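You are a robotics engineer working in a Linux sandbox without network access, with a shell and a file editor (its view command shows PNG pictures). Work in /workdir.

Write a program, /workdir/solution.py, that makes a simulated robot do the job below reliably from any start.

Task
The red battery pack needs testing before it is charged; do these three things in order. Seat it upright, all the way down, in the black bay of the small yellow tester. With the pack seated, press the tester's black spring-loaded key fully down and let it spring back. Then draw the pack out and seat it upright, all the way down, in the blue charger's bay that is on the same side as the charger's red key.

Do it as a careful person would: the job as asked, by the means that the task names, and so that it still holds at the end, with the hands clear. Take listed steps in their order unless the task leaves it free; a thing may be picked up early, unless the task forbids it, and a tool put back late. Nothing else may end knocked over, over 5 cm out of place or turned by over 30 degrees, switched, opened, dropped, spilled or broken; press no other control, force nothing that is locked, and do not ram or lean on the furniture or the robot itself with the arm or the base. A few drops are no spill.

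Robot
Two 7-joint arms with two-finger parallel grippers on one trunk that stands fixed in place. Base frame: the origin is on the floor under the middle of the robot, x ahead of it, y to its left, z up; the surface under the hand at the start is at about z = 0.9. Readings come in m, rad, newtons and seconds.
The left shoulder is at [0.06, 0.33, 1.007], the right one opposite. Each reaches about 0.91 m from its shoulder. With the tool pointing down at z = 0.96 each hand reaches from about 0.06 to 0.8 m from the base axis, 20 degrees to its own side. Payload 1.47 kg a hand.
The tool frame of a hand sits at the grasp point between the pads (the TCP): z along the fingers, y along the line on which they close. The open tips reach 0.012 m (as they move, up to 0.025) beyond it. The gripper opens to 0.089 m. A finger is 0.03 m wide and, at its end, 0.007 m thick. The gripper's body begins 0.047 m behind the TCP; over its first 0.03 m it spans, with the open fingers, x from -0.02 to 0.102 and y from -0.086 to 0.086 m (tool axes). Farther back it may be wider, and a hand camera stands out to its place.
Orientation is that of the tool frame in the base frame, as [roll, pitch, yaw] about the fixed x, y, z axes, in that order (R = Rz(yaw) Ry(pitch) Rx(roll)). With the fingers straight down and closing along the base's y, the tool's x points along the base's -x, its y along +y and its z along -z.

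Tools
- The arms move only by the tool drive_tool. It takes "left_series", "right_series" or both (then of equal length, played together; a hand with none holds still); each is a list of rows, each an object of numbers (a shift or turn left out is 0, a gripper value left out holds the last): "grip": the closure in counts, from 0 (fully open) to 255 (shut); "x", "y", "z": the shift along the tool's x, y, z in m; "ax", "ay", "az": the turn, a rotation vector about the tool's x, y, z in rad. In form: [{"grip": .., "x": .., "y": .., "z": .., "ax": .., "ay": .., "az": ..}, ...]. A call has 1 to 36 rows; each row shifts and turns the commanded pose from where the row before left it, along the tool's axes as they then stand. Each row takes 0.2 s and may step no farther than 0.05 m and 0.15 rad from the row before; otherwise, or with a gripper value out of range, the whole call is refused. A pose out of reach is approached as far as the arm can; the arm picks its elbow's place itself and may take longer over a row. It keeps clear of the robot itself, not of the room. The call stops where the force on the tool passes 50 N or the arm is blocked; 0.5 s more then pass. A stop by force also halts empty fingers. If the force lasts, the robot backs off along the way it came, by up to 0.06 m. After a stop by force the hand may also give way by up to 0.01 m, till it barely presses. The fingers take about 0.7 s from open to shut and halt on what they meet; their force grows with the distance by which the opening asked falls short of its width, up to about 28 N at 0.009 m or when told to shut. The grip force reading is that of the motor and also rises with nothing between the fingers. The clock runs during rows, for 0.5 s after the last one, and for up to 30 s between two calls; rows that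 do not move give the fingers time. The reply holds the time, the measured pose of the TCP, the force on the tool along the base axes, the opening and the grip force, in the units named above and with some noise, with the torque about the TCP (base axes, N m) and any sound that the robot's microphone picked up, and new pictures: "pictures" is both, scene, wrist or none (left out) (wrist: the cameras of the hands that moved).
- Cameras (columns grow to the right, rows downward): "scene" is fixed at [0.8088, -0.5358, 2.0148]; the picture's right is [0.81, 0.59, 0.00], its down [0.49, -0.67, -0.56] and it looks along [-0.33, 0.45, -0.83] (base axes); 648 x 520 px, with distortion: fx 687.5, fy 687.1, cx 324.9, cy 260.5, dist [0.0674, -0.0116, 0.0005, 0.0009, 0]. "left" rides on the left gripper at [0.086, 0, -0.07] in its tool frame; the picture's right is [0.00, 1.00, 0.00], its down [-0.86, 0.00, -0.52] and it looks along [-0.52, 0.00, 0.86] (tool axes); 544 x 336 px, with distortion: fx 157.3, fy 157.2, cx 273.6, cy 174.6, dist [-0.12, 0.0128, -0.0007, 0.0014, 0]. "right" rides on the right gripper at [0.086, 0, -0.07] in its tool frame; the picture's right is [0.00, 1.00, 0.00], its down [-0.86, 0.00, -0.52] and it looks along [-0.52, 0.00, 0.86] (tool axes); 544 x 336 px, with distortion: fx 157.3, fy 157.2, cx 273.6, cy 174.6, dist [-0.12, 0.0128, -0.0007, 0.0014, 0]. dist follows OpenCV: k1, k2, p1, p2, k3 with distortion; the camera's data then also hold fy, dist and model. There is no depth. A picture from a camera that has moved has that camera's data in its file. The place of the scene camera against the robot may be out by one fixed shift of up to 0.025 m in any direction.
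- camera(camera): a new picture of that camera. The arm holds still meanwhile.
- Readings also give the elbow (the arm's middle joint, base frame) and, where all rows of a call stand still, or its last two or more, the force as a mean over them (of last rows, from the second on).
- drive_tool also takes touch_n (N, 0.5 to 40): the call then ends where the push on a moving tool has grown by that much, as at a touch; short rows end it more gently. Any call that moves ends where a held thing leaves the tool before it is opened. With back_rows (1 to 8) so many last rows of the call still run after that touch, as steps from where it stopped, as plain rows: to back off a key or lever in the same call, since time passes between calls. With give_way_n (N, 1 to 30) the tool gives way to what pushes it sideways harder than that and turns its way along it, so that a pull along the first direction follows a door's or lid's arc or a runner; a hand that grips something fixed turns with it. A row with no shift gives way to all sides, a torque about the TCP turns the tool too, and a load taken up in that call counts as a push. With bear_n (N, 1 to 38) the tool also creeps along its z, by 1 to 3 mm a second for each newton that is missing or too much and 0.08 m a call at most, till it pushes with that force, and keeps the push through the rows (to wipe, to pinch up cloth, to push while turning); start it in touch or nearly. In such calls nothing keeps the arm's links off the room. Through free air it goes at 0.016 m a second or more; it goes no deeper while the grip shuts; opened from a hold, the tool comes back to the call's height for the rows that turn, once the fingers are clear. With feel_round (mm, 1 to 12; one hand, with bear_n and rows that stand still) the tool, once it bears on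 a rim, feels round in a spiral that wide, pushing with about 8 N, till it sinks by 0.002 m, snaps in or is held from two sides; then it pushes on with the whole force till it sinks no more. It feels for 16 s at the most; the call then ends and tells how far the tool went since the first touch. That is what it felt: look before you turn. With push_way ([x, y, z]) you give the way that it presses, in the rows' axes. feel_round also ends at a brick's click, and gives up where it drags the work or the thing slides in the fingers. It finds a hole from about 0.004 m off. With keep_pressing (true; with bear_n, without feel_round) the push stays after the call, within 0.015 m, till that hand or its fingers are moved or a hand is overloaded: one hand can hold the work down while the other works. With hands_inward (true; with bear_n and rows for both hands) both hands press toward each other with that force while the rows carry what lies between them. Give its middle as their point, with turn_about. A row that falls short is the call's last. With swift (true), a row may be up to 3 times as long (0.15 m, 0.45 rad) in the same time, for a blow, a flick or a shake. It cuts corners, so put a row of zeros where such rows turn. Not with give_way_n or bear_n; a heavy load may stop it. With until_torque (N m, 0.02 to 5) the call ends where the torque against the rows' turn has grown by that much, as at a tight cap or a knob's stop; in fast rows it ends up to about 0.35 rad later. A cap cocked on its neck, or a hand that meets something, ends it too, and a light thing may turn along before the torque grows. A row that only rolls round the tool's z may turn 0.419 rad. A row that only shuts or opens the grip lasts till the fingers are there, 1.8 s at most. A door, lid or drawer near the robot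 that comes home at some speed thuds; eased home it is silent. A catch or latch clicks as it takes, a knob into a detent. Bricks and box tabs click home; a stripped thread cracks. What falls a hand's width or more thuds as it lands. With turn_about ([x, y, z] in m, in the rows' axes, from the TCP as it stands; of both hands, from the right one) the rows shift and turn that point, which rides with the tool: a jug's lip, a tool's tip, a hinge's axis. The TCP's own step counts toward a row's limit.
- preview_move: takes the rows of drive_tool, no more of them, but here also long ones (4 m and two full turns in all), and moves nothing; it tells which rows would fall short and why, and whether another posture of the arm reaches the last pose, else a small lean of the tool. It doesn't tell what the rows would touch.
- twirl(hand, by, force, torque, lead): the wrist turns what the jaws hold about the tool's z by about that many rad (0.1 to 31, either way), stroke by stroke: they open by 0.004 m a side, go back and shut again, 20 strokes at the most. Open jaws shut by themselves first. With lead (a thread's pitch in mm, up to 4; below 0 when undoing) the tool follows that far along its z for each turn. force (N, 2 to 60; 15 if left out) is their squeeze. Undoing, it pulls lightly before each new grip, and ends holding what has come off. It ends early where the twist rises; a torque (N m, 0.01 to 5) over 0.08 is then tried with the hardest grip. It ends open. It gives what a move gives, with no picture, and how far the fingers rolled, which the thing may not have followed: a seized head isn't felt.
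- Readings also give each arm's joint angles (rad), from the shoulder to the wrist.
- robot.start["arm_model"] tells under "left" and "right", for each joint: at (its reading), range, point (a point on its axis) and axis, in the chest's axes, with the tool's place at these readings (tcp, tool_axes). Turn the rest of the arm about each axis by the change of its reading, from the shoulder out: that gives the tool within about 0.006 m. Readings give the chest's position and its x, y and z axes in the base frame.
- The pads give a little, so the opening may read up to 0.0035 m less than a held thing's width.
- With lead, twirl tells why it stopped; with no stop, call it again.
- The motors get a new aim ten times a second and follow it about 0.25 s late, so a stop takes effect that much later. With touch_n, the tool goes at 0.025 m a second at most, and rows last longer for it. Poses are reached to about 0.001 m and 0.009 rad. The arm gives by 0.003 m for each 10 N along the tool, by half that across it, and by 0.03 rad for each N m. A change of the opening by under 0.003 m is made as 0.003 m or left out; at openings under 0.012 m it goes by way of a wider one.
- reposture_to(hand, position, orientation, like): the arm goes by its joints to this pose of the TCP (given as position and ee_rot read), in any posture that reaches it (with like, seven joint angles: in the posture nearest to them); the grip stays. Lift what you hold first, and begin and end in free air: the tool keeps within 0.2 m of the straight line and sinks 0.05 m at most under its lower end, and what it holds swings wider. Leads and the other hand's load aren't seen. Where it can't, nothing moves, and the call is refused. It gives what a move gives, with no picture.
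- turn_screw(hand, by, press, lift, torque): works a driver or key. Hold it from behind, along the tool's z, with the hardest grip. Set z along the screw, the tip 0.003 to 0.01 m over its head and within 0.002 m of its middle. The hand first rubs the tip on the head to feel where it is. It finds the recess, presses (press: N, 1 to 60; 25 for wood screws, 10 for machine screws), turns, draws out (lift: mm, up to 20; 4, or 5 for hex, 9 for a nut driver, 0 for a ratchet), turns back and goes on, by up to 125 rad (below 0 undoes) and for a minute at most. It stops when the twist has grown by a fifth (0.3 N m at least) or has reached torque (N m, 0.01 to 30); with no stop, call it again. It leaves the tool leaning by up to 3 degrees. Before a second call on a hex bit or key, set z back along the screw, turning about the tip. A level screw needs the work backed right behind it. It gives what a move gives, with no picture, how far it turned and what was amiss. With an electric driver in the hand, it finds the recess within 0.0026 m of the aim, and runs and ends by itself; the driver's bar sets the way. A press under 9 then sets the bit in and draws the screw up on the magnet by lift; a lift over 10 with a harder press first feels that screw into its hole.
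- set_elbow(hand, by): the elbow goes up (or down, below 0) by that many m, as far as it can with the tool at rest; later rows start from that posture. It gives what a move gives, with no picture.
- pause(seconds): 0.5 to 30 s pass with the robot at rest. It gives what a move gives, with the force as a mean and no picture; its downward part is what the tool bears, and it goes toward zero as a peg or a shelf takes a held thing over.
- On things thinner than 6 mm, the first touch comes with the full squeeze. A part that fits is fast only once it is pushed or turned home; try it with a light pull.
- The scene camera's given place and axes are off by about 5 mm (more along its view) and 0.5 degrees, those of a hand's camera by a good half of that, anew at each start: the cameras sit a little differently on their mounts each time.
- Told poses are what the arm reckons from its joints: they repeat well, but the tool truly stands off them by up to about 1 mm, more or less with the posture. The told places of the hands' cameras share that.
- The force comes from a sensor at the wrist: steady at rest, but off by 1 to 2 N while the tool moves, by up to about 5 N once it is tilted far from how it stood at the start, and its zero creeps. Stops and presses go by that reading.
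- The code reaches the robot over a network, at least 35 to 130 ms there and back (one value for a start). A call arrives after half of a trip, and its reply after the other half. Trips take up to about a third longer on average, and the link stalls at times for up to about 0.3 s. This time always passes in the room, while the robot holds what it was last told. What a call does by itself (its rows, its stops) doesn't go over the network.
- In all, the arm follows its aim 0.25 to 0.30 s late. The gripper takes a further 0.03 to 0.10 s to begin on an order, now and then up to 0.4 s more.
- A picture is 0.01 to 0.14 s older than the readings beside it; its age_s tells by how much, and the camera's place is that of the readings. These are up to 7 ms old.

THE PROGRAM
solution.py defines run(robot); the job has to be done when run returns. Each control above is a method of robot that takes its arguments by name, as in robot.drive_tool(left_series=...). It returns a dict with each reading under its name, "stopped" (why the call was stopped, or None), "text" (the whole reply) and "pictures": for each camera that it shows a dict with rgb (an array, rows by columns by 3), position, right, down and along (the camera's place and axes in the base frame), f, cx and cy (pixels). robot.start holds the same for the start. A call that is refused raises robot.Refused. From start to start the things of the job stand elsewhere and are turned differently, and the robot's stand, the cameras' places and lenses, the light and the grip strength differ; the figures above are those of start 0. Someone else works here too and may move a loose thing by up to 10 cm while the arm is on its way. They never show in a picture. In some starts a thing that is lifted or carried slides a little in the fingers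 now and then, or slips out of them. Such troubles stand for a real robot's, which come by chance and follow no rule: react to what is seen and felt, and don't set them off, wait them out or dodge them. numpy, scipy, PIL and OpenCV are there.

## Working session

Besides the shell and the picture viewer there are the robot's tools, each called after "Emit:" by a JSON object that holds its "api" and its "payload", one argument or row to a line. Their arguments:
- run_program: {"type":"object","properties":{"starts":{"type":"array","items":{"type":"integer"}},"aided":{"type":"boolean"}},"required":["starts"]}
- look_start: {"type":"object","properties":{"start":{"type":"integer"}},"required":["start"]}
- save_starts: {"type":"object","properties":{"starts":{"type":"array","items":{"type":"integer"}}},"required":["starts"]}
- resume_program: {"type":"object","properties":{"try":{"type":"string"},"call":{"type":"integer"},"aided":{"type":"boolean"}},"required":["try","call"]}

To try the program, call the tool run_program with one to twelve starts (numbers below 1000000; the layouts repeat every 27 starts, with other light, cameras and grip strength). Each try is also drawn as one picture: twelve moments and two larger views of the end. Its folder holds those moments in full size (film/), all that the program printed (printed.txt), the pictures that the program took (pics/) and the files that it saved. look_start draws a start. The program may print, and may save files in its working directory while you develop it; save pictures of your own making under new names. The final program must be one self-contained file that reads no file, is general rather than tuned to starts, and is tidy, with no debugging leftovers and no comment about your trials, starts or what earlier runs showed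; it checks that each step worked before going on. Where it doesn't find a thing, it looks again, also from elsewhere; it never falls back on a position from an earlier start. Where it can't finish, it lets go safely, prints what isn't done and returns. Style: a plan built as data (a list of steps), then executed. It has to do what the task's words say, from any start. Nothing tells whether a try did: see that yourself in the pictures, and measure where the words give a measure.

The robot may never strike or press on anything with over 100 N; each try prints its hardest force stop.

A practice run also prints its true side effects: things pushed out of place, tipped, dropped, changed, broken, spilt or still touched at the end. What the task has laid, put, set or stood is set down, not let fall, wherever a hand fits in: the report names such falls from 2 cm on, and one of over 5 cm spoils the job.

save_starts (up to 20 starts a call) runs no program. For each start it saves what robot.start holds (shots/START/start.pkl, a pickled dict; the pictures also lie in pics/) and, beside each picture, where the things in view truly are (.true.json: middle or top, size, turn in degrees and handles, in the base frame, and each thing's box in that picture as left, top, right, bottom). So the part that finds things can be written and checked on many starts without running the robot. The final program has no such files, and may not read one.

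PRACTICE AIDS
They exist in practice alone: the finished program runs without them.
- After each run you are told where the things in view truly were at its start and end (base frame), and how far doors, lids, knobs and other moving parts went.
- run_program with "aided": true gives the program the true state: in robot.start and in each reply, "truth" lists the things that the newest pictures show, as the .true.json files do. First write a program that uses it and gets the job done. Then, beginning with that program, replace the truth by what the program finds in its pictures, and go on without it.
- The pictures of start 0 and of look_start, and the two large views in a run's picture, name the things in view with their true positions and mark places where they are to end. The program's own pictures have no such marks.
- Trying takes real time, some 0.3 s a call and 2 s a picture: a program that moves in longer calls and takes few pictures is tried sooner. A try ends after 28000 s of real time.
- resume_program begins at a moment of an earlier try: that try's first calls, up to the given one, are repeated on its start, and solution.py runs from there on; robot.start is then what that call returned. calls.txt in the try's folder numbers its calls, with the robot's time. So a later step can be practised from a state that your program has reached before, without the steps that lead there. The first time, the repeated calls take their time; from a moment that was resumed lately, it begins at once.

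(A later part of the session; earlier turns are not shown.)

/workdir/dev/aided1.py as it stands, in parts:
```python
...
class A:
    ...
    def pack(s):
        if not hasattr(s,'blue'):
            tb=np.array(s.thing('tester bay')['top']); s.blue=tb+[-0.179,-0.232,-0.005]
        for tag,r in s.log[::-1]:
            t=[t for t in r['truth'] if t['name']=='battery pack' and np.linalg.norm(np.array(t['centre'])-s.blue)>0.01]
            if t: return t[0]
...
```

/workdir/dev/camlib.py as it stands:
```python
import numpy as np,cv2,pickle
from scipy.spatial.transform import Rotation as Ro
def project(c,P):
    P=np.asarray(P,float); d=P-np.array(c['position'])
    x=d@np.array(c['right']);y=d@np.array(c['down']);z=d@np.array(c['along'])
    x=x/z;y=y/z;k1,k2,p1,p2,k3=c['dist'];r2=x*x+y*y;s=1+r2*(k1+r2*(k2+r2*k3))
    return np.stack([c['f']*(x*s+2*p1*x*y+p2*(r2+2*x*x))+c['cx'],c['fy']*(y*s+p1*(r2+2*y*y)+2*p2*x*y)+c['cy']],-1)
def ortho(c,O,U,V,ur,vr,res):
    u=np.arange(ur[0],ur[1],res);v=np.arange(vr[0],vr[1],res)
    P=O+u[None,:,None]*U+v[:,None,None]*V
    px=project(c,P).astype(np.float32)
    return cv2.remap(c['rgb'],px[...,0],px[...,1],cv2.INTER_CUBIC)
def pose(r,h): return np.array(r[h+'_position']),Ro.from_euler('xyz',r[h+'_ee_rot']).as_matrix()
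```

Emit:
{"api": "run_program", "payload": {
  "starts": [3,4,6,7,9,14,17,18,19,20,22,23],
  "aided": true
}}

```text
start 3: the program ran to its end; ended at 78 s after 47 calls; force stops 0; side effects: none; picture: runs/007_start3/film.png
truly, at the start (base frame, m): battery pack middle [0.431, 0.099, 0.932], turned -148.0 degrees; tester bay top [0.629, 0.062, 0.937], turned -90.0 degrees; test key middle [0.597, 0.028, 0.935], slid to -0.0 (shut 0.0, open 0.002); charger right bay top [0.778, 0.029, 0.947], turned -90.0 degrees; insulating tape middle [0.525, 0.05, 0.909], turned -90.0 degrees; battery pack middle [0.45, -0.17, 0.932], turned -90.0 degrees; soldering iron cord middle [0.596, 0.211, 0.906]; nail brush middle [0.525, 0.42, 0.917], turned -86.0 degrees; knurled shaft cap middle [0.545, -0.135, 0.942], turned -90.0 degrees; knurled shaft cap middle [0.565, -0.075, 0.942], turned -90.0 degrees; battery tester middle [0.615, 0.05, 0.929], turned -90.0 degrees; brushless motor middle [0.545, -0.135, 0.922], turned -90.0 degrees; brushless motor middle [0.565, -0.075, 0.922], turned -90.0 degrees; circuit board middle [0.62, 0.365, 0.905], turned -96.0 degrees
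truly, at the end (base frame, m): battery pack middle [0.779, 0.028, 0.979], turned -90.0 degrees; tester bay top [0.629, 0.062, 0.937], turned -90.0 degrees; test key middle [0.597, 0.028, 0.935], slid to -0.0 (shut 0.0, open 0.002); charger right bay top [0.778, 0.029, 0.947], turned -90.0 degrees; battery charger middle [0.77, 0.055, 0.934], turned -90.0 degrees; test weight middle [0.865, -0.06, 0.922], turned -90.0 degrees; stubby screwdriver middle [0.785, -0.11, 0.919], turned -98.0 degrees; soldering station middle [0.8, 0.18, 0.943], turned -90.0 degrees; test weight middle [0.865, -0.105, 0.925], turned -90.0 degrees; battery tester middle [0.615, 0.05, 0.929], turned -90.0 degrees; battery charger cord middle [0.948, 0.061, 0.916]; hex key middle [0.72, -0.12, 0.905], turned -80.0 degrees; test weight middle [0.865, -0.165, 0.932], turned -90.0 degrees; nut middle [0.655, -0.145, 0.907], turned -56.0 degrees; brushless motor middle [0.565, -0.075, 0.922], turned -90.0 degrees; nut middle [0.667, -0.175, 0.907], turned -39.0 degrees
truly, parts that move: test key slides from 0 (shut) to 2 (open) mm: -0 at the start, -0 to 2 on the way, -0 at the end; soldering station power key slides from 0 (shut) to 2 (open) mm: -0 at the start, -0 to -0 on the way, -0 at the end; temperature dial turns from 0 (shut) to 270 (open) degrees: 90 at the start, 90 to 90 on the way, 90 at the end; charger power key slides from 0 (shut) to 2 (open) mm: -0 at the start, -0 to -0 on the way, -0 at the end

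start 4: the program ran to its end; ended at 83 s after 47 calls; force stops 0; side effects: none; picture: runs/007_start4/film.png
truly, at the start (base frame, m): battery pack middle [0.298, -0.077, 0.932], turned 78.0 degrees; tester bay top [0.629, 0.062, 0.937], turned -90.0 degrees; test key middle [0.597, 0.028, 0.935], slid to -0.0 (shut 0.0, open 0.002); charger right bay top [0.778, 0.029, 0.947], turned -90.0 degrees; battery pack middle [0.45, -0.17, 0.932], turned -90.0 degrees; insulating tape middle [0.525, 0.05, 0.909], turned -90.0 degrees; knurled shaft cap middle [0.545, -0.135, 0.942], turned -90.0 degrees; soldering iron cord middle [0.596, 0.211, 0.906]; knurled shaft cap middle [0.565, -0.075, 0.942], turned -90.0 degrees; brushless motor middle [0.545, -0.135, 0.922], turned -90.0 degrees; battery tester middle [0.615, 0.05, 0.929], turned -90.0 degrees; brushless motor middle [0.565, -0.075, 0.922], turned -90.0 degrees; nail brush middle [0.525, 0.42, 0.917], turned -86.0 degrees; circuit board middle [0.62, 0.365, 0.905], turned -96.0 degrees
truly, at the end (base frame, m): battery pack middle [0.604, 0.166, 0.914], turned 39.0 degrees; tester bay top [0.629, 0.062, 0.937], turned -90.0 degrees; test key middle [0.597, 0.028, 0.935], slid to -0.0 (shut 0.0, open 0.002); charger right bay top [0.778, 0.029, 0.947], turned -90.0 degrees; battery tester middle [0.615, 0.05, 0.929], turned -90.0 degrees; insulating tape middle [0.525, 0.05, 0.909], turned -90.0 degrees; soldering iron cord middle [0.596, 0.211, 0.906]; knurled shaft cap middle [0.565, -0.075, 0.942], turned -90.0 degrees; brushless motor middle [0.565, -0.075, 0.922], turned -90.0 degrees; soldering station power key middle [0.738, 0.16, 0.941], slid to -0.0 (shut 0.0, open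 0.002); charger power key middle [0.728, 0.021, 0.921], slid to -0.0 (shut 0.0, open 0.002); temperature dial middle [0.729, 0.202, 0.929], turned to 90.0 degrees (shut 0.0, open 270.0); battery charger middle [0.77, 0.055, 0.934], turned -90.0 degrees; nut middle [0.655, -0.085, 0.907], turned -90.0 degrees; knurled shaft cap middle [0.545, -0.135, 0.942], turned -90.0 degrees; brushless motor middle [0.545, -0.135, 0.922], turned -90.0 degrees
truly, parts that move: test key slides from 0 (shut) to 2 (open) mm: -0 at the start, -0 to 2 on the way, -0 at the end; soldering station power key slides from 0 (shut) to 2 (open) mm: -0 at the start, -0 to -0 on the way, -0 at the end; temperature dial turns from 0 (shut) to 270 (open) degrees: 90 at the start, 90 to 90 on the way, 90 at the end; charger power key slides from 0 (shut) to 2 (open) mm: -0 at the start, -0 to -0 on the way, -0 at the end; front sensor cable third length turns from 0 (shut) to 100 (open) degrees: -0 at the start, -0 to -0 on the way, -0 at the end; battery lead third length turns from 0 (shut) to 100 (open) degrees: -0 at the start, -0 to -0 on the way, -0 at the end; black jumper wire fourth length turns from 0 (shut) to 100 (open) degrees: 0 at the start, 0 to 0 on the way, 0 at the end
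FAIL lost

start 6: the program ran to its end; ended at 72 s after 47 calls; force stops 0; side effects: none; picture: runs/007_start6/film.png
truly, at the start (base frame, m): battery pack middle [0.301, 0.034, 0.932], turned -112.0 degrees; tester bay top [0.579, 0.062, 0.937], turned -90.0 degrees; test key middle [0.547, 0.028, 0.935], slid to -0.0 (shut 0.0, open 0.002); charger right bay top [0.728, 0.029, 0.947], turned -90.0 degrees; battery pack middle [0.4, -0.17, 0.932], turned -90.0 degrees; knurled shaft cap middle [0.495, -0.135, 0.942], turned -90.0 degrees; knurled shaft cap middle [0.515, -0.075, 0.942], turned -90.0 degrees; brushless motor middle [0.495, -0.135, 0.922], turned -90.0 degrees; insulating tape middle [0.475, 0.05, 0.909], turned -90.0 degrees; brushless motor middle [0.515, -0.075, 0.922], turned -90.0 degrees; soldering iron cord middle [0.546, 0.211, 0.906]; battery tester middle [0.565, 0.05, 0.929], turned -90.0 degrees; nut middle [0.605, -0.145, 0.907], turned -56.0 degrees; nut middle [0.605, -0.085, 0.907], turned -90.0 degrees; nut middle [0.617, -0.115, 0.907], turned -73.0 degrees; nut middle [0.617, -0.175, 0.907], turned -39.0 degrees
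truly, at the end (base frame, m): battery pack middle [0.728, 0.029, 0.979], turned -90.0 degrees; tester bay top [0.579, 0.062, 0.937], turned -90.0 degrees; charger right bay top [0.728, 0.029, 0.947], turned -90.0 degrees; battery charger middle [0.72, 0.055, 0.934], turned -90.0 degrees; test weight middle [0.815, -0.06, 0.922], turned -90.0 degrees; soldering station middle [0.75, 0.18, 0.943], turned -90.0 degrees; stubby screwdriver middle [0.735, -0.11, 0.919], turned -98.0 degrees; test weight middle [0.815, -0.105, 0.925], turned -90.0 degrees; battery tester middle [0.565, 0.05, 0.929], turned -90.0 degrees; temperature dial middle [0.679, 0.202, 0.929], turned to 90.0 degrees (shut 0.0, open 270.0); nut middle [0.605, -0.085, 0.907], turned -90.0 degrees; battery charger cord middle [0.898, 0.061, 0.916]; hex key middle [0.67, -0.12, 0.905], turned -80.0 degrees; nut middle [0.617, -0.115, 0.907], turned -73.0 degrees; test weight middle [0.815, -0.165, 0.932], turned -90.0 degrees; nut middle [0.605, -0.145, 0.907], turned -56.0 degrees
truly, parts that move: test key slides from 0 (shut) to 2 (open) mm: -0 at the start, -0 to 2 on the way, -0 at the end; soldering station power key slides from 0 (shut) to 2 (open) mm: -0 at the start, -0 to -0 on the way, -0 at the end; temperature dial turns from 0 (shut) to 270 (open) degrees: 90 at the start, 90 to 90 on the way, 90 at the end; charger power key slides from 0 (shut) to 2 (open) mm: -0 at the start, -0 to -0 on the way, -0 at the end; battery lead third length turns from 0 (shut) to 100 (open) degrees: -0 at the start, -0 to -0 on the way, -0 at the end

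start 7: the program ran to its end; ended at 83 s after 48 calls; force stops 0; side effects: none; picture: runs/007_start7/film.png
truly, at the start (base frame, m): battery pack middle [0.278, -0.033, 0.932], turned 113.0 degrees; tester bay top [0.579, 0.112, 0.937], turned -90.0 degrees; test key middle [0.547, 0.078, 0.935], slid to -0.0 (shut 0.0, open 0.002); charger right bay top [0.728, 0.079, 0.947], turned -90.0 degrees; insulating tape middle [0.475, 0.1, 0.909], turned -90.0 degrees; battery pack middle [0.4, -0.12, 0.932], turned -90.0 degrees; soldering iron cord middle [0.546, 0.261, 0.906]; battery tester middle [0.565, 0.1, 0.929], turned -90.0 degrees; knurled shaft cap middle [0.495, -0.085, 0.942], turned -90.0 degrees; knurled shaft cap middle [0.515, -0.025, 0.942], turned -90.0 degrees; brushless motor middle [0.515, -0.025, 0.922], turned -90.0 degrees; brushless motor middle [0.495, -0.085, 0.922], turned -90.0 degrees; nail brush middle [0.475, 0.47, 0.917], turned -86.0 degrees; soldering station power key middle [0.688, 0.21, 0.941], slid to -0.0 (shut 0.0, open 0.002); temperature dial middle [0.679, 0.252, 0.929], turned to 90.0 degrees (shut 0.0, open 270.0); circuit board middle [0.57, 0.415, 0.905], turned -96.0 degrees
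truly, at the end (base frame, m): battery pack middle [0.729, 0.079, 0.979], turned -90.0 degrees; tester bay top [0.579, 0.112, 0.937], turned -90.0 degrees; test key middle [0.547, 0.078, 0.935], slid to -0.0 (shut 0.0, open 0.002); charger right bay top [0.728, 0.079, 0.947], turned -90.0 degrees; battery charger middle [0.72, 0.105, 0.934], turned -90.0 degrees; charger power key middle [0.678, 0.071, 0.921], slid to -0.0 (shut 0.0, open 0.002); soldering station power key middle [0.688, 0.21, 0.941], slid to -0.0 (shut 0.0, open 0.002); test weight middle [0.815, -0.01, 0.922], turned -90.0 degrees; soldering station middle [0.75, 0.23, 0.943], turned -90.0 degrees; stubby screwdriver middle [0.735, -0.06, 0.919], turned -98.0 degrees; test weight middle [0.815, -0.055, 0.925], turned -90.0 degrees; battery tester middle [0.565, 0.1, 0.929], turned -90.0 degrees; temperature dial middle [0.679, 0.252, 0.929], turned to 90.0 degrees (shut 0.0, open 270.0); nut middle [0.605, -0.035, 0.907], turned -90.0 degrees; battery charger cord middle [0.898, 0.111, 0.916]; hex key middle [0.67, -0.07, 0.905], turned -80.0 degrees
truly, parts that move: test key slides from 0 (shut) to 2 (open) mm: -0 at the start, -0 to 2 on the way, -0 at the end; soldering station power key slides from 0 (shut) to 2 (open) mm: -0 at the start, -0 to -0 on the way, -0 at the end; temperature dial turns from 0 (shut) to 270 (open) degrees: 90 at the start, 90 to 90 on the way, 90 at the end; charger power key slides from 0 (shut) to 2 (open) mm: -0 at the start, -0 to -0 on the way, -0 at the end

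start 9: the program ran to its end; ended at 81 s after 49 calls; force stops 0; side effects: none; picture: runs/007_start9/film.png
truly, at the start (base frame, m): battery pack middle [0.419, -0.138, 0.932], turned -89.0 degrees; tester bay top [0.679, 0.112, 0.937], turned -90.0 degrees; test key middle [0.647, 0.078, 0.935], slid to -0.0 (shut 0.0, open 0.002); charger right bay top [0.828, 0.079, 0.947], turned -90.0 degrees; battery pack middle [0.5, -0.12, 0.932], turned -90.0 degrees; insulating tape middle [0.575, 0.1, 0.909], turned -90.0 degrees; knurled shaft cap middle [0.595, -0.085, 0.942], turned -90.0 degrees; knurled shaft cap middle [0.615, -0.025, 0.942], turned -90.0 degrees; brushless motor middle [0.595, -0.085, 0.922], turned -90.0 degrees
truly, at the end (base frame, m): battery pack middle [0.829, 0.079, 0.979], turned -90.0 degrees; tester bay top [0.679, 0.112, 0.937], turned -90.0 degrees; test key middle [0.647, 0.078, 0.935], slid to -0.0 (shut 0.0, open 0.002); charger right bay top [0.828, 0.079, 0.947], turned -90.0 degrees; battery charger middle [0.82, 0.105, 0.934], turned -90.0 degrees; test weight middle [0.915, -0.01, 0.922], turned -90.0 degrees; stubby screwdriver middle [0.835, -0.06, 0.919], turned -98.0 degrees; soldering station middle [0.85, 0.23, 0.943], turned -90.0 degrees; test weight middle [0.915, -0.055, 0.925], turned -90.0 degrees; battery tester middle [0.665, 0.1, 0.929], turned -90.0 degrees; temperature dial middle [0.779, 0.252, 0.929], turned to 90.0 degrees (shut 0.0, open 270.0); nut middle [0.705, -0.035, 0.907], turned -90.0 degrees; battery charger cord middle [0.998, 0.111, 0.916]; hex key middle [0.77, -0.07, 0.905], turned -80.0 degrees; nut middle [0.717, -0.065, 0.907], turned -73.0 degrees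; test weight middle [0.915, -0.115, 0.932], turned -90.0 degrees
truly, parts that move: test key slides from 0 (shut) to 2 (open) mm: -0 at the start, -0 to 2 on the way, -0 at the end; red jumper wire fourth length turns from 0 (shut) to 100 (open) degrees: 0 at the start, 0 to 0 on the way, 0 at the end; soldering station power key slides from 0 (shut) to 2 (open) mm: -0 at the start, -0 to -0 on the way, -0 at the end; temperature dial turns from 0 (shut) to 270 (open) degrees: 90 at the start, 90 to 90 on the way, 90 at the end; charger power key slides from 0 (shut) to 2 (open) mm: -0 at the start, -0 to -0 on the way, -0 at the end

start 14: the program ran to its end; ended at 76 s after 47 calls; force stops 0; side effects: none; picture: runs/007_start14/film.png
truly, at the start (base frame, m): battery pack middle [0.23, -0.132, 0.932], turned -152.0 degrees; tester bay top [0.629, 0.012, 0.937], turned -90.0 degrees; test key middle [0.597, -0.022, 0.935], slid to -0.0 (shut 0.0, open 0.002); charger right bay top [0.778, -0.021, 0.947], turned -90.0 degrees; battery pack middle [0.45, -0.22, 0.932], turned -90.0 degrees; knurled shaft cap middle [0.545, -0.185, 0.942], turned -90.0 degrees; knurled shaft cap middle [0.565, -0.125, 0.942], turned -90.0 degrees; brushless motor middle [0.545, -0.185, 0.922], turned -90.0 degrees; insulating tape middle [0.525, 0.0, 0.909], turned -90.0 degrees; brushless motor middle [0.565, -0.125, 0.922], turned -90.0 degrees; soldering iron cord middle [0.596, 0.161, 0.906]; battery tester middle [0.615, 0.0, 0.929], turned -90.0 degrees; nail brush middle [0.525, 0.37, 0.917], turned -86.0 degrees
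truly, at the end (base frame, m): battery pack middle [0.779, -0.021, 0.979], turned -90.0 degrees; tester bay top [0.629, 0.012, 0.937], turned -90.0 degrees; test key middle [0.597, -0.022, 0.935], slid to -0.0 (shut 0.0, open 0.002); charger right bay top [0.778, -0.021, 0.947], turned -90.0 degrees; battery charger middle [0.77, 0.005, 0.934], turned -90.0 degrees; soldering station power key middle [0.738, 0.11, 0.941], slid to -0.0 (shut 0.0, open 0.002); test weight middle [0.865, -0.11, 0.922], turned -90.0 degrees; soldering station middle [0.8, 0.13, 0.943], turned -90.0 degrees; stubby screwdriver middle [0.785, -0.16, 0.919], turned -98.0 degrees; test weight middle [0.865, -0.155, 0.925], turned -90.0 degrees; battery tester middle [0.615, 0.0, 0.929], turned -90.0 degrees; temperature dial middle [0.729, 0.152, 0.929], turned to 90.0 degrees (shut 0.0, open 270.0); nut middle [0.655, -0.135, 0.907], turned -90.0 degrees; battery charger cord middle [0.948, 0.011, 0.916]; hex key middle [0.72, -0.17, 0.905], turned -80.0 degrees; nut middle [0.667, -0.165, 0.907], turned -73.0 degrees
truly, parts that move: test key slides from 0 (shut) to 2 (open) mm: -0 at the start, -0 to 2 on the way, -0 at the end; soldering station power key slides from 0 (shut) to 2 (open) mm: -0 at the start, -0 to -0 on the way, -0 at the end; temperature dial turns from 0 (shut) to 270 (open) degrees: 90 at the start, 90 to 90 on the way, 90 at the end; charger power key slides from 0 (shut) to 2 (open) mm: -0 at the start, -0 to -0 on the way, -0 at the end

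start 17: the program ran to its end; ended at 93 s after 51 calls; force stops 0; side effects: none; picture: runs/007_start17/film.png
truly, at the start (base frame, m): battery pack middle [0.379, -0.266, 0.932], turned 165.0 degrees; tester bay top [0.579, 0.062, 0.937], turned -90.0 degrees; test key middle [0.547, 0.028, 0.935], slid to -0.0 (shut 0.0, open 0.002); charger right bay top [0.728, 0.029, 0.947], turned -90.0 degrees; insulating tape middle [0.475, 0.05, 0.909], turned -90.0 degrees; battery pack middle [0.4, -0.17, 0.932], turned -90.0 degrees; battery tester middle [0.565, 0.05, 0.929], turned -90.0 degrees; knurled shaft cap middle [0.515, -0.075, 0.942], turned -90.0 degrees; soldering iron cord middle [0.546, 0.211, 0.906]; knurled shaft cap middle [0.495, -0.135, 0.942], turned -90.0 degrees; brushless motor middle [0.515, -0.075, 0.922], turned -90.0 degrees; brushless motor middle [0.495, -0.135, 0.922], turned -90.0 degrees; nut middle [0.605, -0.085, 0.907], turned -90.0 degrees; temperature dial middle [0.679, 0.202, 0.929], turned to 90.0 degrees (shut 0.0, open 270.0); nail brush middle [0.475, 0.42, 0.917], turned -86.0 degrees; nut middle [0.617, -0.115, 0.907], turned -73.0 degrees
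truly, at the end (base frame, m): battery pack middle [0.728, 0.028, 0.979], turned -90.0 degrees; tester bay top [0.579, 0.062, 0.937], turned -90.0 degrees; test key middle [0.547, 0.028, 0.935], slid to -0.0 (shut 0.0, open 0.002); charger right bay top [0.728, 0.029, 0.947], turned -90.0 degrees; battery charger middle [0.72, 0.055, 0.934], turned -90.0 degrees; test weight middle [0.815, -0.06, 0.922], turned -90.0 degrees; stubby screwdriver middle [0.735, -0.11, 0.919], turned -98.0 degrees; soldering station middle [0.75, 0.18, 0.943], turned -90.0 degrees; test weight middle [0.815, -0.105, 0.925], turned -90.0 degrees; battery tester middle [0.565, 0.05, 0.929], turned -90.0 degrees; nut middle [0.605, -0.085, 0.907], turned -90.0 degrees; battery charger cord middle [0.898, 0.061, 0.916]; hex key middle [0.67, -0.12, 0.905], turned -80.0 degrees; nut middle [0.617, -0.115, 0.907], turned -73.0 degrees; test weight middle [0.815, -0.165, 0.932], turned -90.0 degrees; nut middle [0.605, -0.145, 0.907], turned -56.0 degrees
truly, parts that move: test key slides from 0 (shut) to 2 (open) mm: -0 at the start, -0 to 2 on the way, -0 at the end; temperature dial turns from 0 (shut) to 270 (open) degrees: 90 at the start, 90 to 90 on the way, 90 at the end; soldering station power key slides from 0 (shut) to 2 (open) mm: -0 at the start, -0 to -0 on the way, -0 at the end; charger power key slides from 0 (shut) to 2 (open) mm: -0 at the start, -0 to -0 on the way, -0 at the end; red jumper wire fourth length turns from 0 (shut) to 100 (open) degrees: 0 at the start, 0 to 0 on the way, 0 at the end; black jumper wire fourth length turns from 0 (shut) to 100 (open) degrees: 0 at the start, 0 to 0 on the way, 0 at the end; red jumper wire third length turns from 0 (shut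) to 100 (open) degrees: -0.1 at the start, -0.1 to -0.1 on the way, -0.1 at the end; front sensor cable third length turns from 0 (shut) to 100 (open) degrees: -0 at the start, -0 to -0 on the way, -0 at the end

start 18: the program ran to its end; ended at 76 s after 47 calls; force stops 0; side effects: none; picture: runs/007_start18/film.png
truly, at the start (base frame, m): battery pack middle [0.415, -0.183, 0.932], turned -20.0 degrees; tester bay top [0.679, 0.012, 0.937], turned -90.0 degrees; test key middle [0.647, -0.022, 0.935], slid to -0.0 (shut 0.0, open 0.002); charger right bay top [0.828, -0.021, 0.947], turned -90.0 degrees; battery pack middle [0.5, -0.22, 0.932], turned -90.0 degrees; knurled shaft cap middle [0.595, -0.185, 0.942], turned -90.0 degrees; brushless motor middle [0.595, -0.185, 0.922], turned -90.0 degrees; knurled shaft cap middle [0.615, -0.125, 0.942], turned -90.0 degrees; brushless motor middle [0.615, -0.125, 0.922], turned -90.0 degrees; insulating tape middle [0.575, 0.0, 0.909], turned -90.0 degrees; soldering iron cord middle [0.646, 0.161, 0.906]; nail brush middle [0.575, 0.37, 0.917], turned -86.0 degrees
truly, at the end (base frame, m): battery pack middle [0.828, -0.02, 0.979], turned -90.0 degrees; tester bay top [0.679, 0.012, 0.937], turned -90.0 degrees; test key middle [0.647, -0.022, 0.935], slid to -0.0 (shut 0.0, open 0.002); charger right bay top [0.828, -0.021, 0.947], turned -90.0 degrees; battery charger middle [0.82, 0.005, 0.934], turned -90.0 degrees; charger power key middle [0.778, -0.029, 0.921], slid to -0.0 (shut 0.0, open 0.002); soldering station power key middle [0.788, 0.11, 0.941], slid to -0.0 (shut 0.0, open 0.002); test weight middle [0.915, -0.11, 0.922], turned -90.0 degrees; soldering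 station middle [0.85, 0.13, 0.943], turned -90.0 degrees; stubby screwdriver middle [0.835, -0.16, 0.919], turned -98.0 degrees; battery tester middle [0.665, 0.0, 0.929], turned -90.0 degrees; test weight middle [0.915, -0.155, 0.925], turned -90.0 degrees; temperature dial middle [0.779, 0.152, 0.929], turned to 90.0 degrees (shut 0.0, open 270.0); nut middle [0.705, -0.135, 0.907], turned -90.0 degrees; battery charger cord middle [0.998, 0.011, 0.916]; hex key middle [0.77, -0.17, 0.905], turned -80.0 degrees
truly, parts that move: test key slides from 0 (shut) to 2 (open) mm: -0 at the start, -0 to 2 on the way, -0 at the end; soldering station power key slides from 0 (shut) to 2 (open) mm: -0 at the start, -0 to -0 on the way, -0 at the end; temperature dial turns from 0 (shut) to 270 (open) degrees: 90 at the start, 90 to 90 on the way, 90 at the end; charger power key slides from 0 (shut) to 2 (open) mm: -0 at the start, -0 to -0 on the way, -0 at the end

start 19: the program ran to its end; ended at 91 s after 50 calls; force stops 0; side effects: none; picture: runs/007_start19/film.png
truly, at the start (base frame, m): battery pack middle [0.384, -0.218, 0.932], turned 19.0 degrees; tester bay top [0.629, 0.112, 0.937], turned -90.0 degrees; test key middle [0.597, 0.078, 0.935], slid to -0.0 (shut 0.0, open 0.002); charger right bay top [0.778, 0.079, 0.947], turned -90.0 degrees; battery pack middle [0.45, -0.12, 0.932], turned -90.0 degrees; knurled shaft cap middle [0.545, -0.085, 0.942], turned -90.0 degrees; brushless motor middle [0.545, -0.085, 0.922], turned -90.0 degrees; knurled shaft cap middle [0.565, -0.025, 0.942], turned -90.0 degrees; insulating tape middle [0.525, 0.1, 0.909], turned -90.0 degrees; brushless motor middle [0.565, -0.025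, 0.922], turned -90.0 degrees; soldering iron cord middle [0.596, 0.261, 0.906]; battery tester middle [0.615, 0.1, 0.929], turned -90.0 degrees
truly, at the end (base frame, m): battery pack middle [0.779, 0.079, 0.979], turned -90.0 degrees; tester bay top [0.629, 0.112, 0.937], turned -90.0 degrees; test key middle [0.597, 0.078, 0.935], slid to -0.0 (shut 0.0, open 0.002); battery charger middle [0.77, 0.105, 0.934], turned -90.0 degrees; test weight middle [0.865, -0.01, 0.922], turned -90.0 degrees; soldering station middle [0.8, 0.23, 0.943], turned -90.0 degrees; stubby screwdriver middle [0.785, -0.06, 0.919], turned -98.0 degrees; test weight middle [0.865, -0.055, 0.925], turned -90.0 degrees; battery tester middle [0.615, 0.1, 0.929], turned -90.0 degrees; battery charger cord middle [0.948, 0.111, 0.916]; hex key middle [0.72, -0.07, 0.905], turned -80.0 degrees; test weight middle [0.865, -0.115, 0.932], turned -90.0 degrees; nut middle [0.655, -0.095, 0.907], turned -56.0 degrees; brushless motor middle [0.565, -0.025, 0.922], turned -90.0 degrees; nut middle [0.667, -0.125, 0.907], turned -39.0 degrees; soldering station cord middle [0.97, 0.235, 0.919]
truly, parts that move: test key slides from 0 (shut) to 2 (open) mm: -0 at the start, -0 to 2 on the way, -0 at the end; red jumper wire fourth length turns from 0 (shut) to 100 (open) degrees: 0 at the start, 0 to 0 on the way, 0 at the end; third motor phase lead third length turns from 0 (shut) to 100 (open) degrees: -0 at the start, -0 to -0 on the way, -0 at the end; soldering station power key slides from 0 (shut) to 2 (open) mm: -0 at the start, -0 to -0 on the way, -0 at the end; temperature dial turns from 0 (shut) to 270 (open) degrees: 90 at the start, 90 to 90 on the way, 90 at the end; charger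 power key slides from 0 (shut) to 2 (open) mm: -0 at the start, -0 to -0 on the way, -0 at the end; black jumper wire fourth length turns from 0 (shut) to 100 (open) degrees: 0 at the start, 0 to 0 on the way, 0 at the end; front sensor cable third length turns from 0 (shut) to 100 (open) degrees: -0 at the start, -0 to -0 on the way, -0 at the end

start 20: the program ran to its end; ended at 90 s after 49 calls; force stops 0; side effects: none; picture: runs/007_start20/film.png
truly, at the start (base frame, m): battery pack middle [0.371, -0.184, 0.932], turned 7.0 degrees; tester bay top [0.579, 0.112, 0.937], turned -90.0 degrees; test key middle [0.547, 0.078, 0.935], slid to -0.0 (shut 0.0, open 0.002); charger right bay top [0.728, 0.079, 0.947], turned -90.0 degrees; insulating tape middle [0.475, 0.1, 0.909], turned -90.0 degrees; battery pack middle [0.4, -0.12, 0.932], turned -90.0 degrees; battery tester middle [0.565, 0.1, 0.929], turned -90.0 degrees; knurled shaft cap middle [0.495, -0.085, 0.942], turned -90.0 degrees; knurled shaft cap middle [0.515, -0.025, 0.942], turned -90.0 degrees; soldering iron cord middle [0.546, 0.261, 0.906]; brushless motor middle [0.515, -0.025, 0.922], turned -90.0 degrees; brushless motor middle [0.495, -0.085, 0.922], turned -90.0 degrees; nut middle [0.605, -0.035, 0.907], turned -90.0 degrees; temperature dial middle [0.679, 0.252, 0.929], turned to 90.0 degrees (shut 0.0, open 270.0); nail brush middle [0.475, 0.47, 0.917], turned -86.0 degrees; nut middle [0.605, -0.095, 0.907], turned -56.0 degrees
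truly, at the end (base frame, m): battery pack middle [0.729, 0.08, 0.979], turned -90.0 degrees; tester bay top [0.579, 0.112, 0.937], turned -90.0 degrees; test key middle [0.547, 0.078, 0.935], slid to -0.0 (shut 0.0, open 0.002); charger right bay top [0.728, 0.079, 0.947], turned -90.0 degrees; battery charger middle [0.72, 0.105, 0.934], turned -90.0 degrees; charger power key middle [0.678, 0.071, 0.921], slid to -0.0 (shut 0.0, open 0.002); test weight middle [0.815, -0.01, 0.922], turned -90.0 degrees; soldering station middle [0.75, 0.23, 0.943], turned -90.0 degrees; stubby screwdriver middle [0.735, -0.06, 0.919], turned -98.0 degrees; test weight middle [0.815, -0.055, 0.925], turned -90.0 degrees; battery tester middle [0.565, 0.1, 0.929], turned -90.0 degrees; nut middle [0.605, -0.035, 0.907], turned -90.0 degrees; battery charger cord middle [0.898, 0.111, 0.916]; hex key middle [0.67, -0.07, 0.905], turned -80.0 degrees; nut middle [0.617, -0.065, 0.907], turned -73.0 degrees; test weight middle [0.815, -0.115, 0.932], turned -90.0 degrees
truly, parts that move: test key slides from 0 (shut) to 2 (open) mm: -0 at the start, -0 to 2 on the way, -0 at the end; temperature dial turns from 0 (shut) to 270 (open) degrees: 90 at the start, 90 to 90 on the way, 90 at the end; third motor phase lead third length turns from 0 (shut) to 100 (open) degrees: -0 at the start, -0 to -0 on the way, -0 at the end; red jumper wire fourth length turns from 0 (shut) to 100 (open) degrees: 0 at the start, 0 to 0 on the way, 0 at the end; soldering station power key slides from 0 (shut) to 2 (open) mm: -0 at the start, -0 to -0 on the way, -0 at the end; charger power key slides from 0 (shut) to 2 (open) mm: -0 at the start, -0 to -0 on the way, -0 at the end; red jumper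 wire third length turns from 0 (shut) to 100 (open) degrees: -0.1 at the start, -0.1 to -0.1 on the way, -0.1 at the end; black jumper wire fourth length turns from 0 (shut) to 100 (open) degrees: 0 at the start, 0 to 0 on the way, 0 at the end

start 22: the program ran to its end; ended at 95 s after 50 calls; force stops 0; side effects: none; picture: runs/007_start22/film.png
truly, at the start (base frame, m): battery pack middle [0.448, -0.143, 0.932], turned 112.0 degrees; tester bay top [0.679, 0.062, 0.937], turned -90.0 degrees; test key middle [0.647, 0.028, 0.935], slid to -0.0 (shut 0.0, open 0.002); charger right bay top [0.828, 0.029, 0.947], turned -90.0 degrees; battery pack middle [0.5, -0.17, 0.932], turned -90.0 degrees; knurled shaft cap middle [0.595, -0.135, 0.942], turned -90.0 degrees; brushless motor middle [0.595, -0.135, 0.922], turned -90.0 degrees; insulating tape middle [0.575, 0.05, 0.909], turned -90.0 degrees; knurled shaft cap middle [0.615, -0.075, 0.942], turned -90.0 degrees; brushless motor middle [0.615, -0.075, 0.922], turned -90.0 degrees; soldering iron cord middle [0.646, 0.211, 0.906]; battery tester middle [0.665, 0.05, 0.929], turned -90.0 degrees; nail brush middle [0.575, 0.42, 0.917], turned -86.0 degrees
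truly, at the end (base frame, m): battery pack middle [0.828, 0.029, 0.979], turned -90.0 degrees; tester bay top [0.679, 0.062, 0.937], turned -90.0 degrees; test key middle [0.647, 0.028, 0.935], slid to -0.0 (shut 0.0, open 0.002); charger right bay top [0.828, 0.029, 0.947], turned -90.0 degrees; battery charger middle [0.82, 0.055, 0.934], turned -90.0 degrees; test weight middle [0.915, -0.06, 0.922], turned -90.0 degrees; stubby screwdriver middle [0.835, -0.11, 0.919], turned -98.0 degrees; soldering station middle [0.85, 0.18, 0.943], turned -90.0 degrees; battery tester middle [0.665, 0.05, 0.929], turned -90.0 degrees; test weight middle [0.915, -0.105, 0.925], turned -90.0 degrees; temperature dial middle [0.779, 0.202, 0.929], turned to 90.0 degrees (shut 0.0, open 270.0); battery charger cord middle [0.998, 0.061, 0.916]; hex key middle [0.77, -0.12, 0.905], turned -80.0 degrees; test weight middle [0.915, -0.165, 0.932], turned -90.0 degrees; soldering iron middle [0.806, 0.285, 0.936], turned -90.0 degrees; soldering station cord middle [1.02, 0.185, 0.919]
truly, parts that move: test key slides from 0 (shut) to 2 (open) mm: -0 at the start, -0 to 2 on the way, -0 at the end; soldering station power key slides from 0 (shut) to 2 (open) mm: -0 at the start, -0 to -0 on the way, -0 at the end; temperature dial turns from 0 (shut) to 270 (open) degrees: 90 at the start, 90 to 90 on the way, 90 at the end; charger power key slides from 0 (shut) to 2 (open) mm: -0 at the start, -0 to -0 on the way, -0 at the end

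start 23: the program ran to its end; ended at 86 s after 49 calls; force stops 0; side effects: none; picture: runs/007_start23/film.png
truly, at the start (base frame, m): battery pack middle [0.318, -0.191, 0.932], turned -144.0 degrees; tester bay top [0.679, 0.062, 0.937], turned -90.0 degrees; test key middle [0.647, 0.028, 0.935], slid to -0.0 (shut 0.0, open 0.002); charger right bay top [0.828, 0.029, 0.947], turned -90.0 degrees; battery pack middle [0.5, -0.17, 0.932], turned -90.0 degrees; insulating tape middle [0.575, 0.05, 0.909], turned -90.0 degrees; knurled shaft cap middle [0.595, -0.135, 0.942], turned -90.0 degrees; soldering iron cord middle [0.646, 0.211, 0.906]; battery tester middle [0.665, 0.05, 0.929], turned -90.0 degrees; knurled shaft cap middle [0.615, -0.075, 0.942], turned -90.0 degrees; brushless motor middle [0.595, -0.135, 0.922], turned -90.0 degrees; brushless motor middle [0.615, -0.075, 0.922], turned -90.0 degrees; nail brush middle [0.575, 0.42, 0.917], turned -86.0 degrees
truly, at the end (base frame, m): battery pack middle [0.829, 0.029, 0.979], turned -90.0 degrees; tester bay top [0.679, 0.062, 0.937], turned -90.0 degrees; test key middle [0.647, 0.028, 0.935], slid to -0.0 (shut 0.0, open 0.002); charger right bay top [0.828, 0.029, 0.947], turned -90.0 degrees; battery charger middle [0.82, 0.055, 0.934], turned -90.0 degrees; test weight middle [0.915, -0.06, 0.922], turned -90.0 degrees; soldering station middle [0.85, 0.18, 0.943], turned -90.0 degrees; stubby screwdriver middle [0.835, -0.11, 0.919], turned -98.0 degrees; test weight middle [0.915, -0.105, 0.925], turned -90.0 degrees; battery tester middle [0.665, 0.05, 0.929], turned -90.0 degrees; temperature dial middle [0.779, 0.202, 0.929], turned to 90.0 degrees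 (shut 0.0, open 270.0); nut middle [0.705, -0.085, 0.907], turned -90.0 degrees; battery charger cord middle [0.998, 0.061, 0.916]; hex key middle [0.77, -0.12, 0.905], turned -80.0 degrees; nut middle [0.717, -0.115, 0.907], turned -73.0 degrees; test weight middle [0.915, -0.165, 0.932], turned -90.0 degrees
truly, parts that move: test key slides from 0 (shut) to 2 (open) mm: -0 at the start, -0 to 2 on the way, -0 at the end; soldering station power key slides from 0 (shut) to 2 (open) mm: -0 at the start, -0 to -0 on the way, -0 at the end; temperature dial turns from 0 (shut) to 270 (open) degrees: 90 at the start, 90 to 90 on the way, 90 at the end; charger power key slides from 0 (shut) to 2 (open) mm: -0 at the start, -0 to -0 on the way, -0 at the end
```

```bash
cd /workdir
python3 - <<'E'
import glob,re
for d in sorted(glob.glob('runs/007_*')):
    out=[];prev=None
    for l in open(d+'/notes.txt'):
        if l.startswith(('MOVED','LOST')): out.append(l.strip())
        m=re.match(r'(s\d_(?:lift|near|high|over|align|in)|g\d_held) .* t ([\d.]+) .* w ([\d.]+) .*PACK (\[.*?\]) (\S+) (\S+) \[(.*)\]',l)
        if m:
            v=[float(x) for x in m[7].split()]
            if m[1].endswith('held'): prev=v; continue
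            if max(abs(a-b) for a,b in zip(v,prev))>1.5 or int(m[6])>0: out.append(f'{m[1]} d={[a-b for a,b in zip(v,prev)]} tilt {m[6]} w {m[3]}'); prev=v
    print(d,out[:5])
E
grep "key_more" runs/007_start[39]/notes.txt | cut -c1-160; grep -h "s2_\|LOST\|g2_held" runs/007_start4/notes.txt | sed 's/  */ /g' | cut -c1-200; du -sh runs; df -h . | tail -1
```

```text
runs/007_start14 []
runs/007_start17 []
runs/007_start18 ['s1_near d=[-1.0, -1.0, -1.0] tilt 1 w 0.034']
runs/007_start19 []
runs/007_start20 ['s1_near d=[-1.0, 0.0, 2.0] tilt 1 w 0.0339', 's1_high d=[0.0, -1.0, 0.0] tilt 1 w 0.0339', 's1_over d=[0.0, 1.0, 0.0] tilt 1 w 0.0339', 's1_align d=[0.0, -1.0, 0.0] tilt 1 w 0.0339', 's1_in d=[0.0, 0.0, 0.0] tilt 1 w 0.0339']
runs/007_start22 ['s2_align d=[2.0, 0.0, 1.0] tilt 0 w 0.034', 's2_in d=[-2.0, 0.0, -1.0] tilt 0 w 0.034']
runs/007_start23 []
runs/007_start3 []
runs/007_start4 ['s2_lift d=[-95.0, -101.0, 89.0] tilt 90 w 0.0', 'LOST']
runs/007_start6 []
runs/007_start7 []
runs/007_start9 ['s1_align d=[0.0, 1.0, 0.0] tilt 1 w 0.0339', 's1_in d=[-1.0, -1.0, 0.0] tilt 1 w 0.0339']
runs/007_start3/notes.txt:key_more l t 50.6 p [0.5952 0.0282 0.9628] err [-0.2  0.1  7.2] [-0.07 -0.28 -0.  ] F [-3.0, 2.7, 10.8] w 0.0 q7 0.593 stop None 0 | P
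runs/007_start9/notes.txt:key_more r t 48.2 p [0.6468 0.0775 0.9628] err [0.  0.3 7.5] [ 0.16 -0.34 -0.08] F [-1.6, -2.0, 9.8] w 0.0 q7 1.417 stop None 0 | PACK
g2_held l t 74.4 p [0.6268 0.0631 0.9935] F [0.5, -0.2, -0.2] w 0.0341 q7 0.901 stop None 0 | PACK [0.63, 0.064, 0.969] -90.0 0 [-11. -1. 22.]
s2_lift l t 75.9 p [0.6267 0.0637 1.0653] err [-0.4 0.7 0.3] [ 0.07 -0.18 0.05] F [0.4, 0.2, 0.0] w 0.0 q7 0.782 stop stopped in row 5 (left hand): the held thing left the tool; 0 | PACK [0.604, 0.166
LOST
701M	runs
/dev/vda        252G  2.2G   79G   3% /
```

```bash
cd /workdir/dev && cat > data.py <<'E'
import pickle,glob,numpy as np,json
def load(run):
    """list of (tag, reply, things) with the latest truth of pack/tester/charger"""
    L=pickle.load(open(run+'/log.pkl','rb')); out=[]; known={}
    blue=None
    for tag,r in L:
        for t in r['truth']:
            if t['name']=='tester bay' and blue is None: blue=np.array(t['top'])+[-0.179,-0.232,-0.005]
        for t in r['truth']:
            n=t['name']
            if n=='battery pack': n='blue' if np.linalg.norm(np.array(t['centre'])-blue)<0.01 else 'red'
            known[n]=t
        out.append((tag,r,dict(known)))
    return out
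RUNS=sorted(glob.glob('/workdir/runs/00[67]_*'))
E
cat > colors.py <<'E'
from camlib import *; from data import *
S={}
for run in RUNS:
    for tag,r,k in load(run):
        if tag not in('start','survey','tester_look','g1_above','charger_look','g2_above','g2_at','g2_held','label_look','s2_over'): continue
        tb=np.array(k['tester bay']['top']); cb=np.array(k['charger right bay']['top']); red=np.array(k['red']['centre'])
        for c,p in (r.get('pictures') or {}).items():
            if c=='scene' and tag not in('survey',): continue
            pts={'redtop':red+[0,0,.032],'redmid':red+[0,0,-0.005]}
            if tag in('survey','tester_look'):
                pts.update(yellow=tb+[-0.036,-0.005,-0.004],bench=tb+[-0.1,0.07,-0.037],bench2=tb+[0.075,0,-0.037],mat=tb+[-0.02,-0.2,-0.034],charger=cb+[-0.033,0.026,-0.004],chfront=cb+[-0.048,0.012,-0.035],bluetop=tb+[-0.179,-0.232,0.027],motor=tb+[-0.084,-0.197,-0.02],tape=tb+[-0.104,0.012,-0.018],bay=tb+[0,0,0.01],station=cb+[0.02,0.15,0.04],key=cb+[-0.052,-0.008,-0.026])
            if tag=='start': continue
            im=cv2.GaussianBlur(p['rgb'],(3,3),0)
            for n,P in pts.items():
                if c!='scene' and ((P-p['position'])@p['along']<0.03): continue
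                u,v=np.round(project(p,P)).astype(int)
                if 3<u<im.shape[1]-3 and 3<v<(270 if c!='scene' else 515): S.setdefault(n,[]).append(im[v,u].astype(float))
import matplotlib
E
sed -i '$d' colors.py; cat >> colors.py <<'E'
im=np.full((800,1000,3),255,np.uint8)
cols=[(0,0,255),(0,0,130),(0,200,230),(40,90,160),(40,120,120),(255,120,0),(200,160,120),(90,40,0),(255,0,0),(200,0,200),(0,170,0),(0,0,0),(128,128,128),(130,130,255)]
for i,(n,v) in enumerate(S.items()):
    v=np.array(v)+8; a=np.log(v[:,0]/v[:,1]); b=np.log(v[:,2]/v[:,1])
    print(n,len(v),'rgb',np.median(v-8,0),'a',np.percentile(a,[10,50,90]).round(2),'b',np.percentile(b,[10,50,90]).round(2),'max',np.percentile(v.max(1)-8,[10,90]))
    for x,y in zip(a,b): cv2.circle(im,(int(550+x*250),int(300-y*300)),2,cols[i],-1)
    cv2.putText(im,n,(10,450+i*22),0,0.7,cols[i],2)
for g in np.arange(-2,2.1,.5):
    cv2.line(im,(int(550+g*250),0),(int(550+g*250),800),(220,220,220));cv2.line(im,(130,int(300-g*300)),(1000,int(300-g*300)),(220,220,220))
    cv2.putText(im,str(g),(int(550+g*250),790),0,.4,0);cv2.putText(im,str(g),(965,int(300-g*300)),0,.4,0)
cv2.imwrite('t.png',im)
E
python3 colors.py
```

```text
redtop 132 rgb [151.   61.5  46. ] a [0.69 0.85 0.94] b [-0.35 -0.24 -0.14] max [121.1 202.8]
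redmid 142 rgb [150.5  66.   48. ] a [0.46 0.77 0.91] b [-0.47 -0.27 -0.13] max [ 98.1 202.5]
yellow 75 rgb [184. 138.  48.] a [0.22 0.27 0.32] b [-1.11 -0.96 -0.69] max [150.8 218.6]
bench 74 rgb [132.5  91.   50.5] a [0.05 0.36 0.41] b [-0.57 -0.51 -0.06] max [ 36.  164.8]
bench2 75 rgb [133.  91.  53.] a [0.31 0.37 0.41] b [-0.56 -0.5  -0.43] max [120.4 160. ]
mat 75 rgb [ 28.  87. 153.] a [-1.2  -0.99 -0.84] b [0.45 0.51 0.58] max [135.8 171. ]
charger 75 rgb [ 84. 100. 122.] a [-0.22 -0.15 -0.09] b [0.08 0.14 0.22] max [100.2 141.6]
chfront 75 rgb [27. 26. 28.] a [-0.16  0.    0.25] b [-0.15  0.12  0.21] max [ 21.  102.8]
bluetop 45 rgb [ 53.  88. 143.] a [-0.51 -0.43 -0.29] b [0.38 0.43 0.51] max [118.2 160.6]
motor 75 rgb [92. 39. 40.] a [0.04 0.81 1.16] b [-0.08  0.04  0.37] max [ 40.4 169.8]
tape 60 rgb [ 76.5 111.   62. ] a [-0.57 -0.37  0.06] b [-0.68 -0.52 -0.36] max [ 70.6 140. ]
bay 75 rgb [42. 39. 36.] a [0.   0.06 0.13] b [-0.18 -0.08  0.  ] max [30.4 61.6]
station 51 rgb [112. 112. 109.] a [-0.03  0.02  0.06] b [-0.08 -0.03  0.03] max [104. 143.]
key 75 rgb [65. 27. 21.] a [-0.12  0.68  1.09] b [-0.39 -0.16  0.13] max [ 45.  110.6]
```

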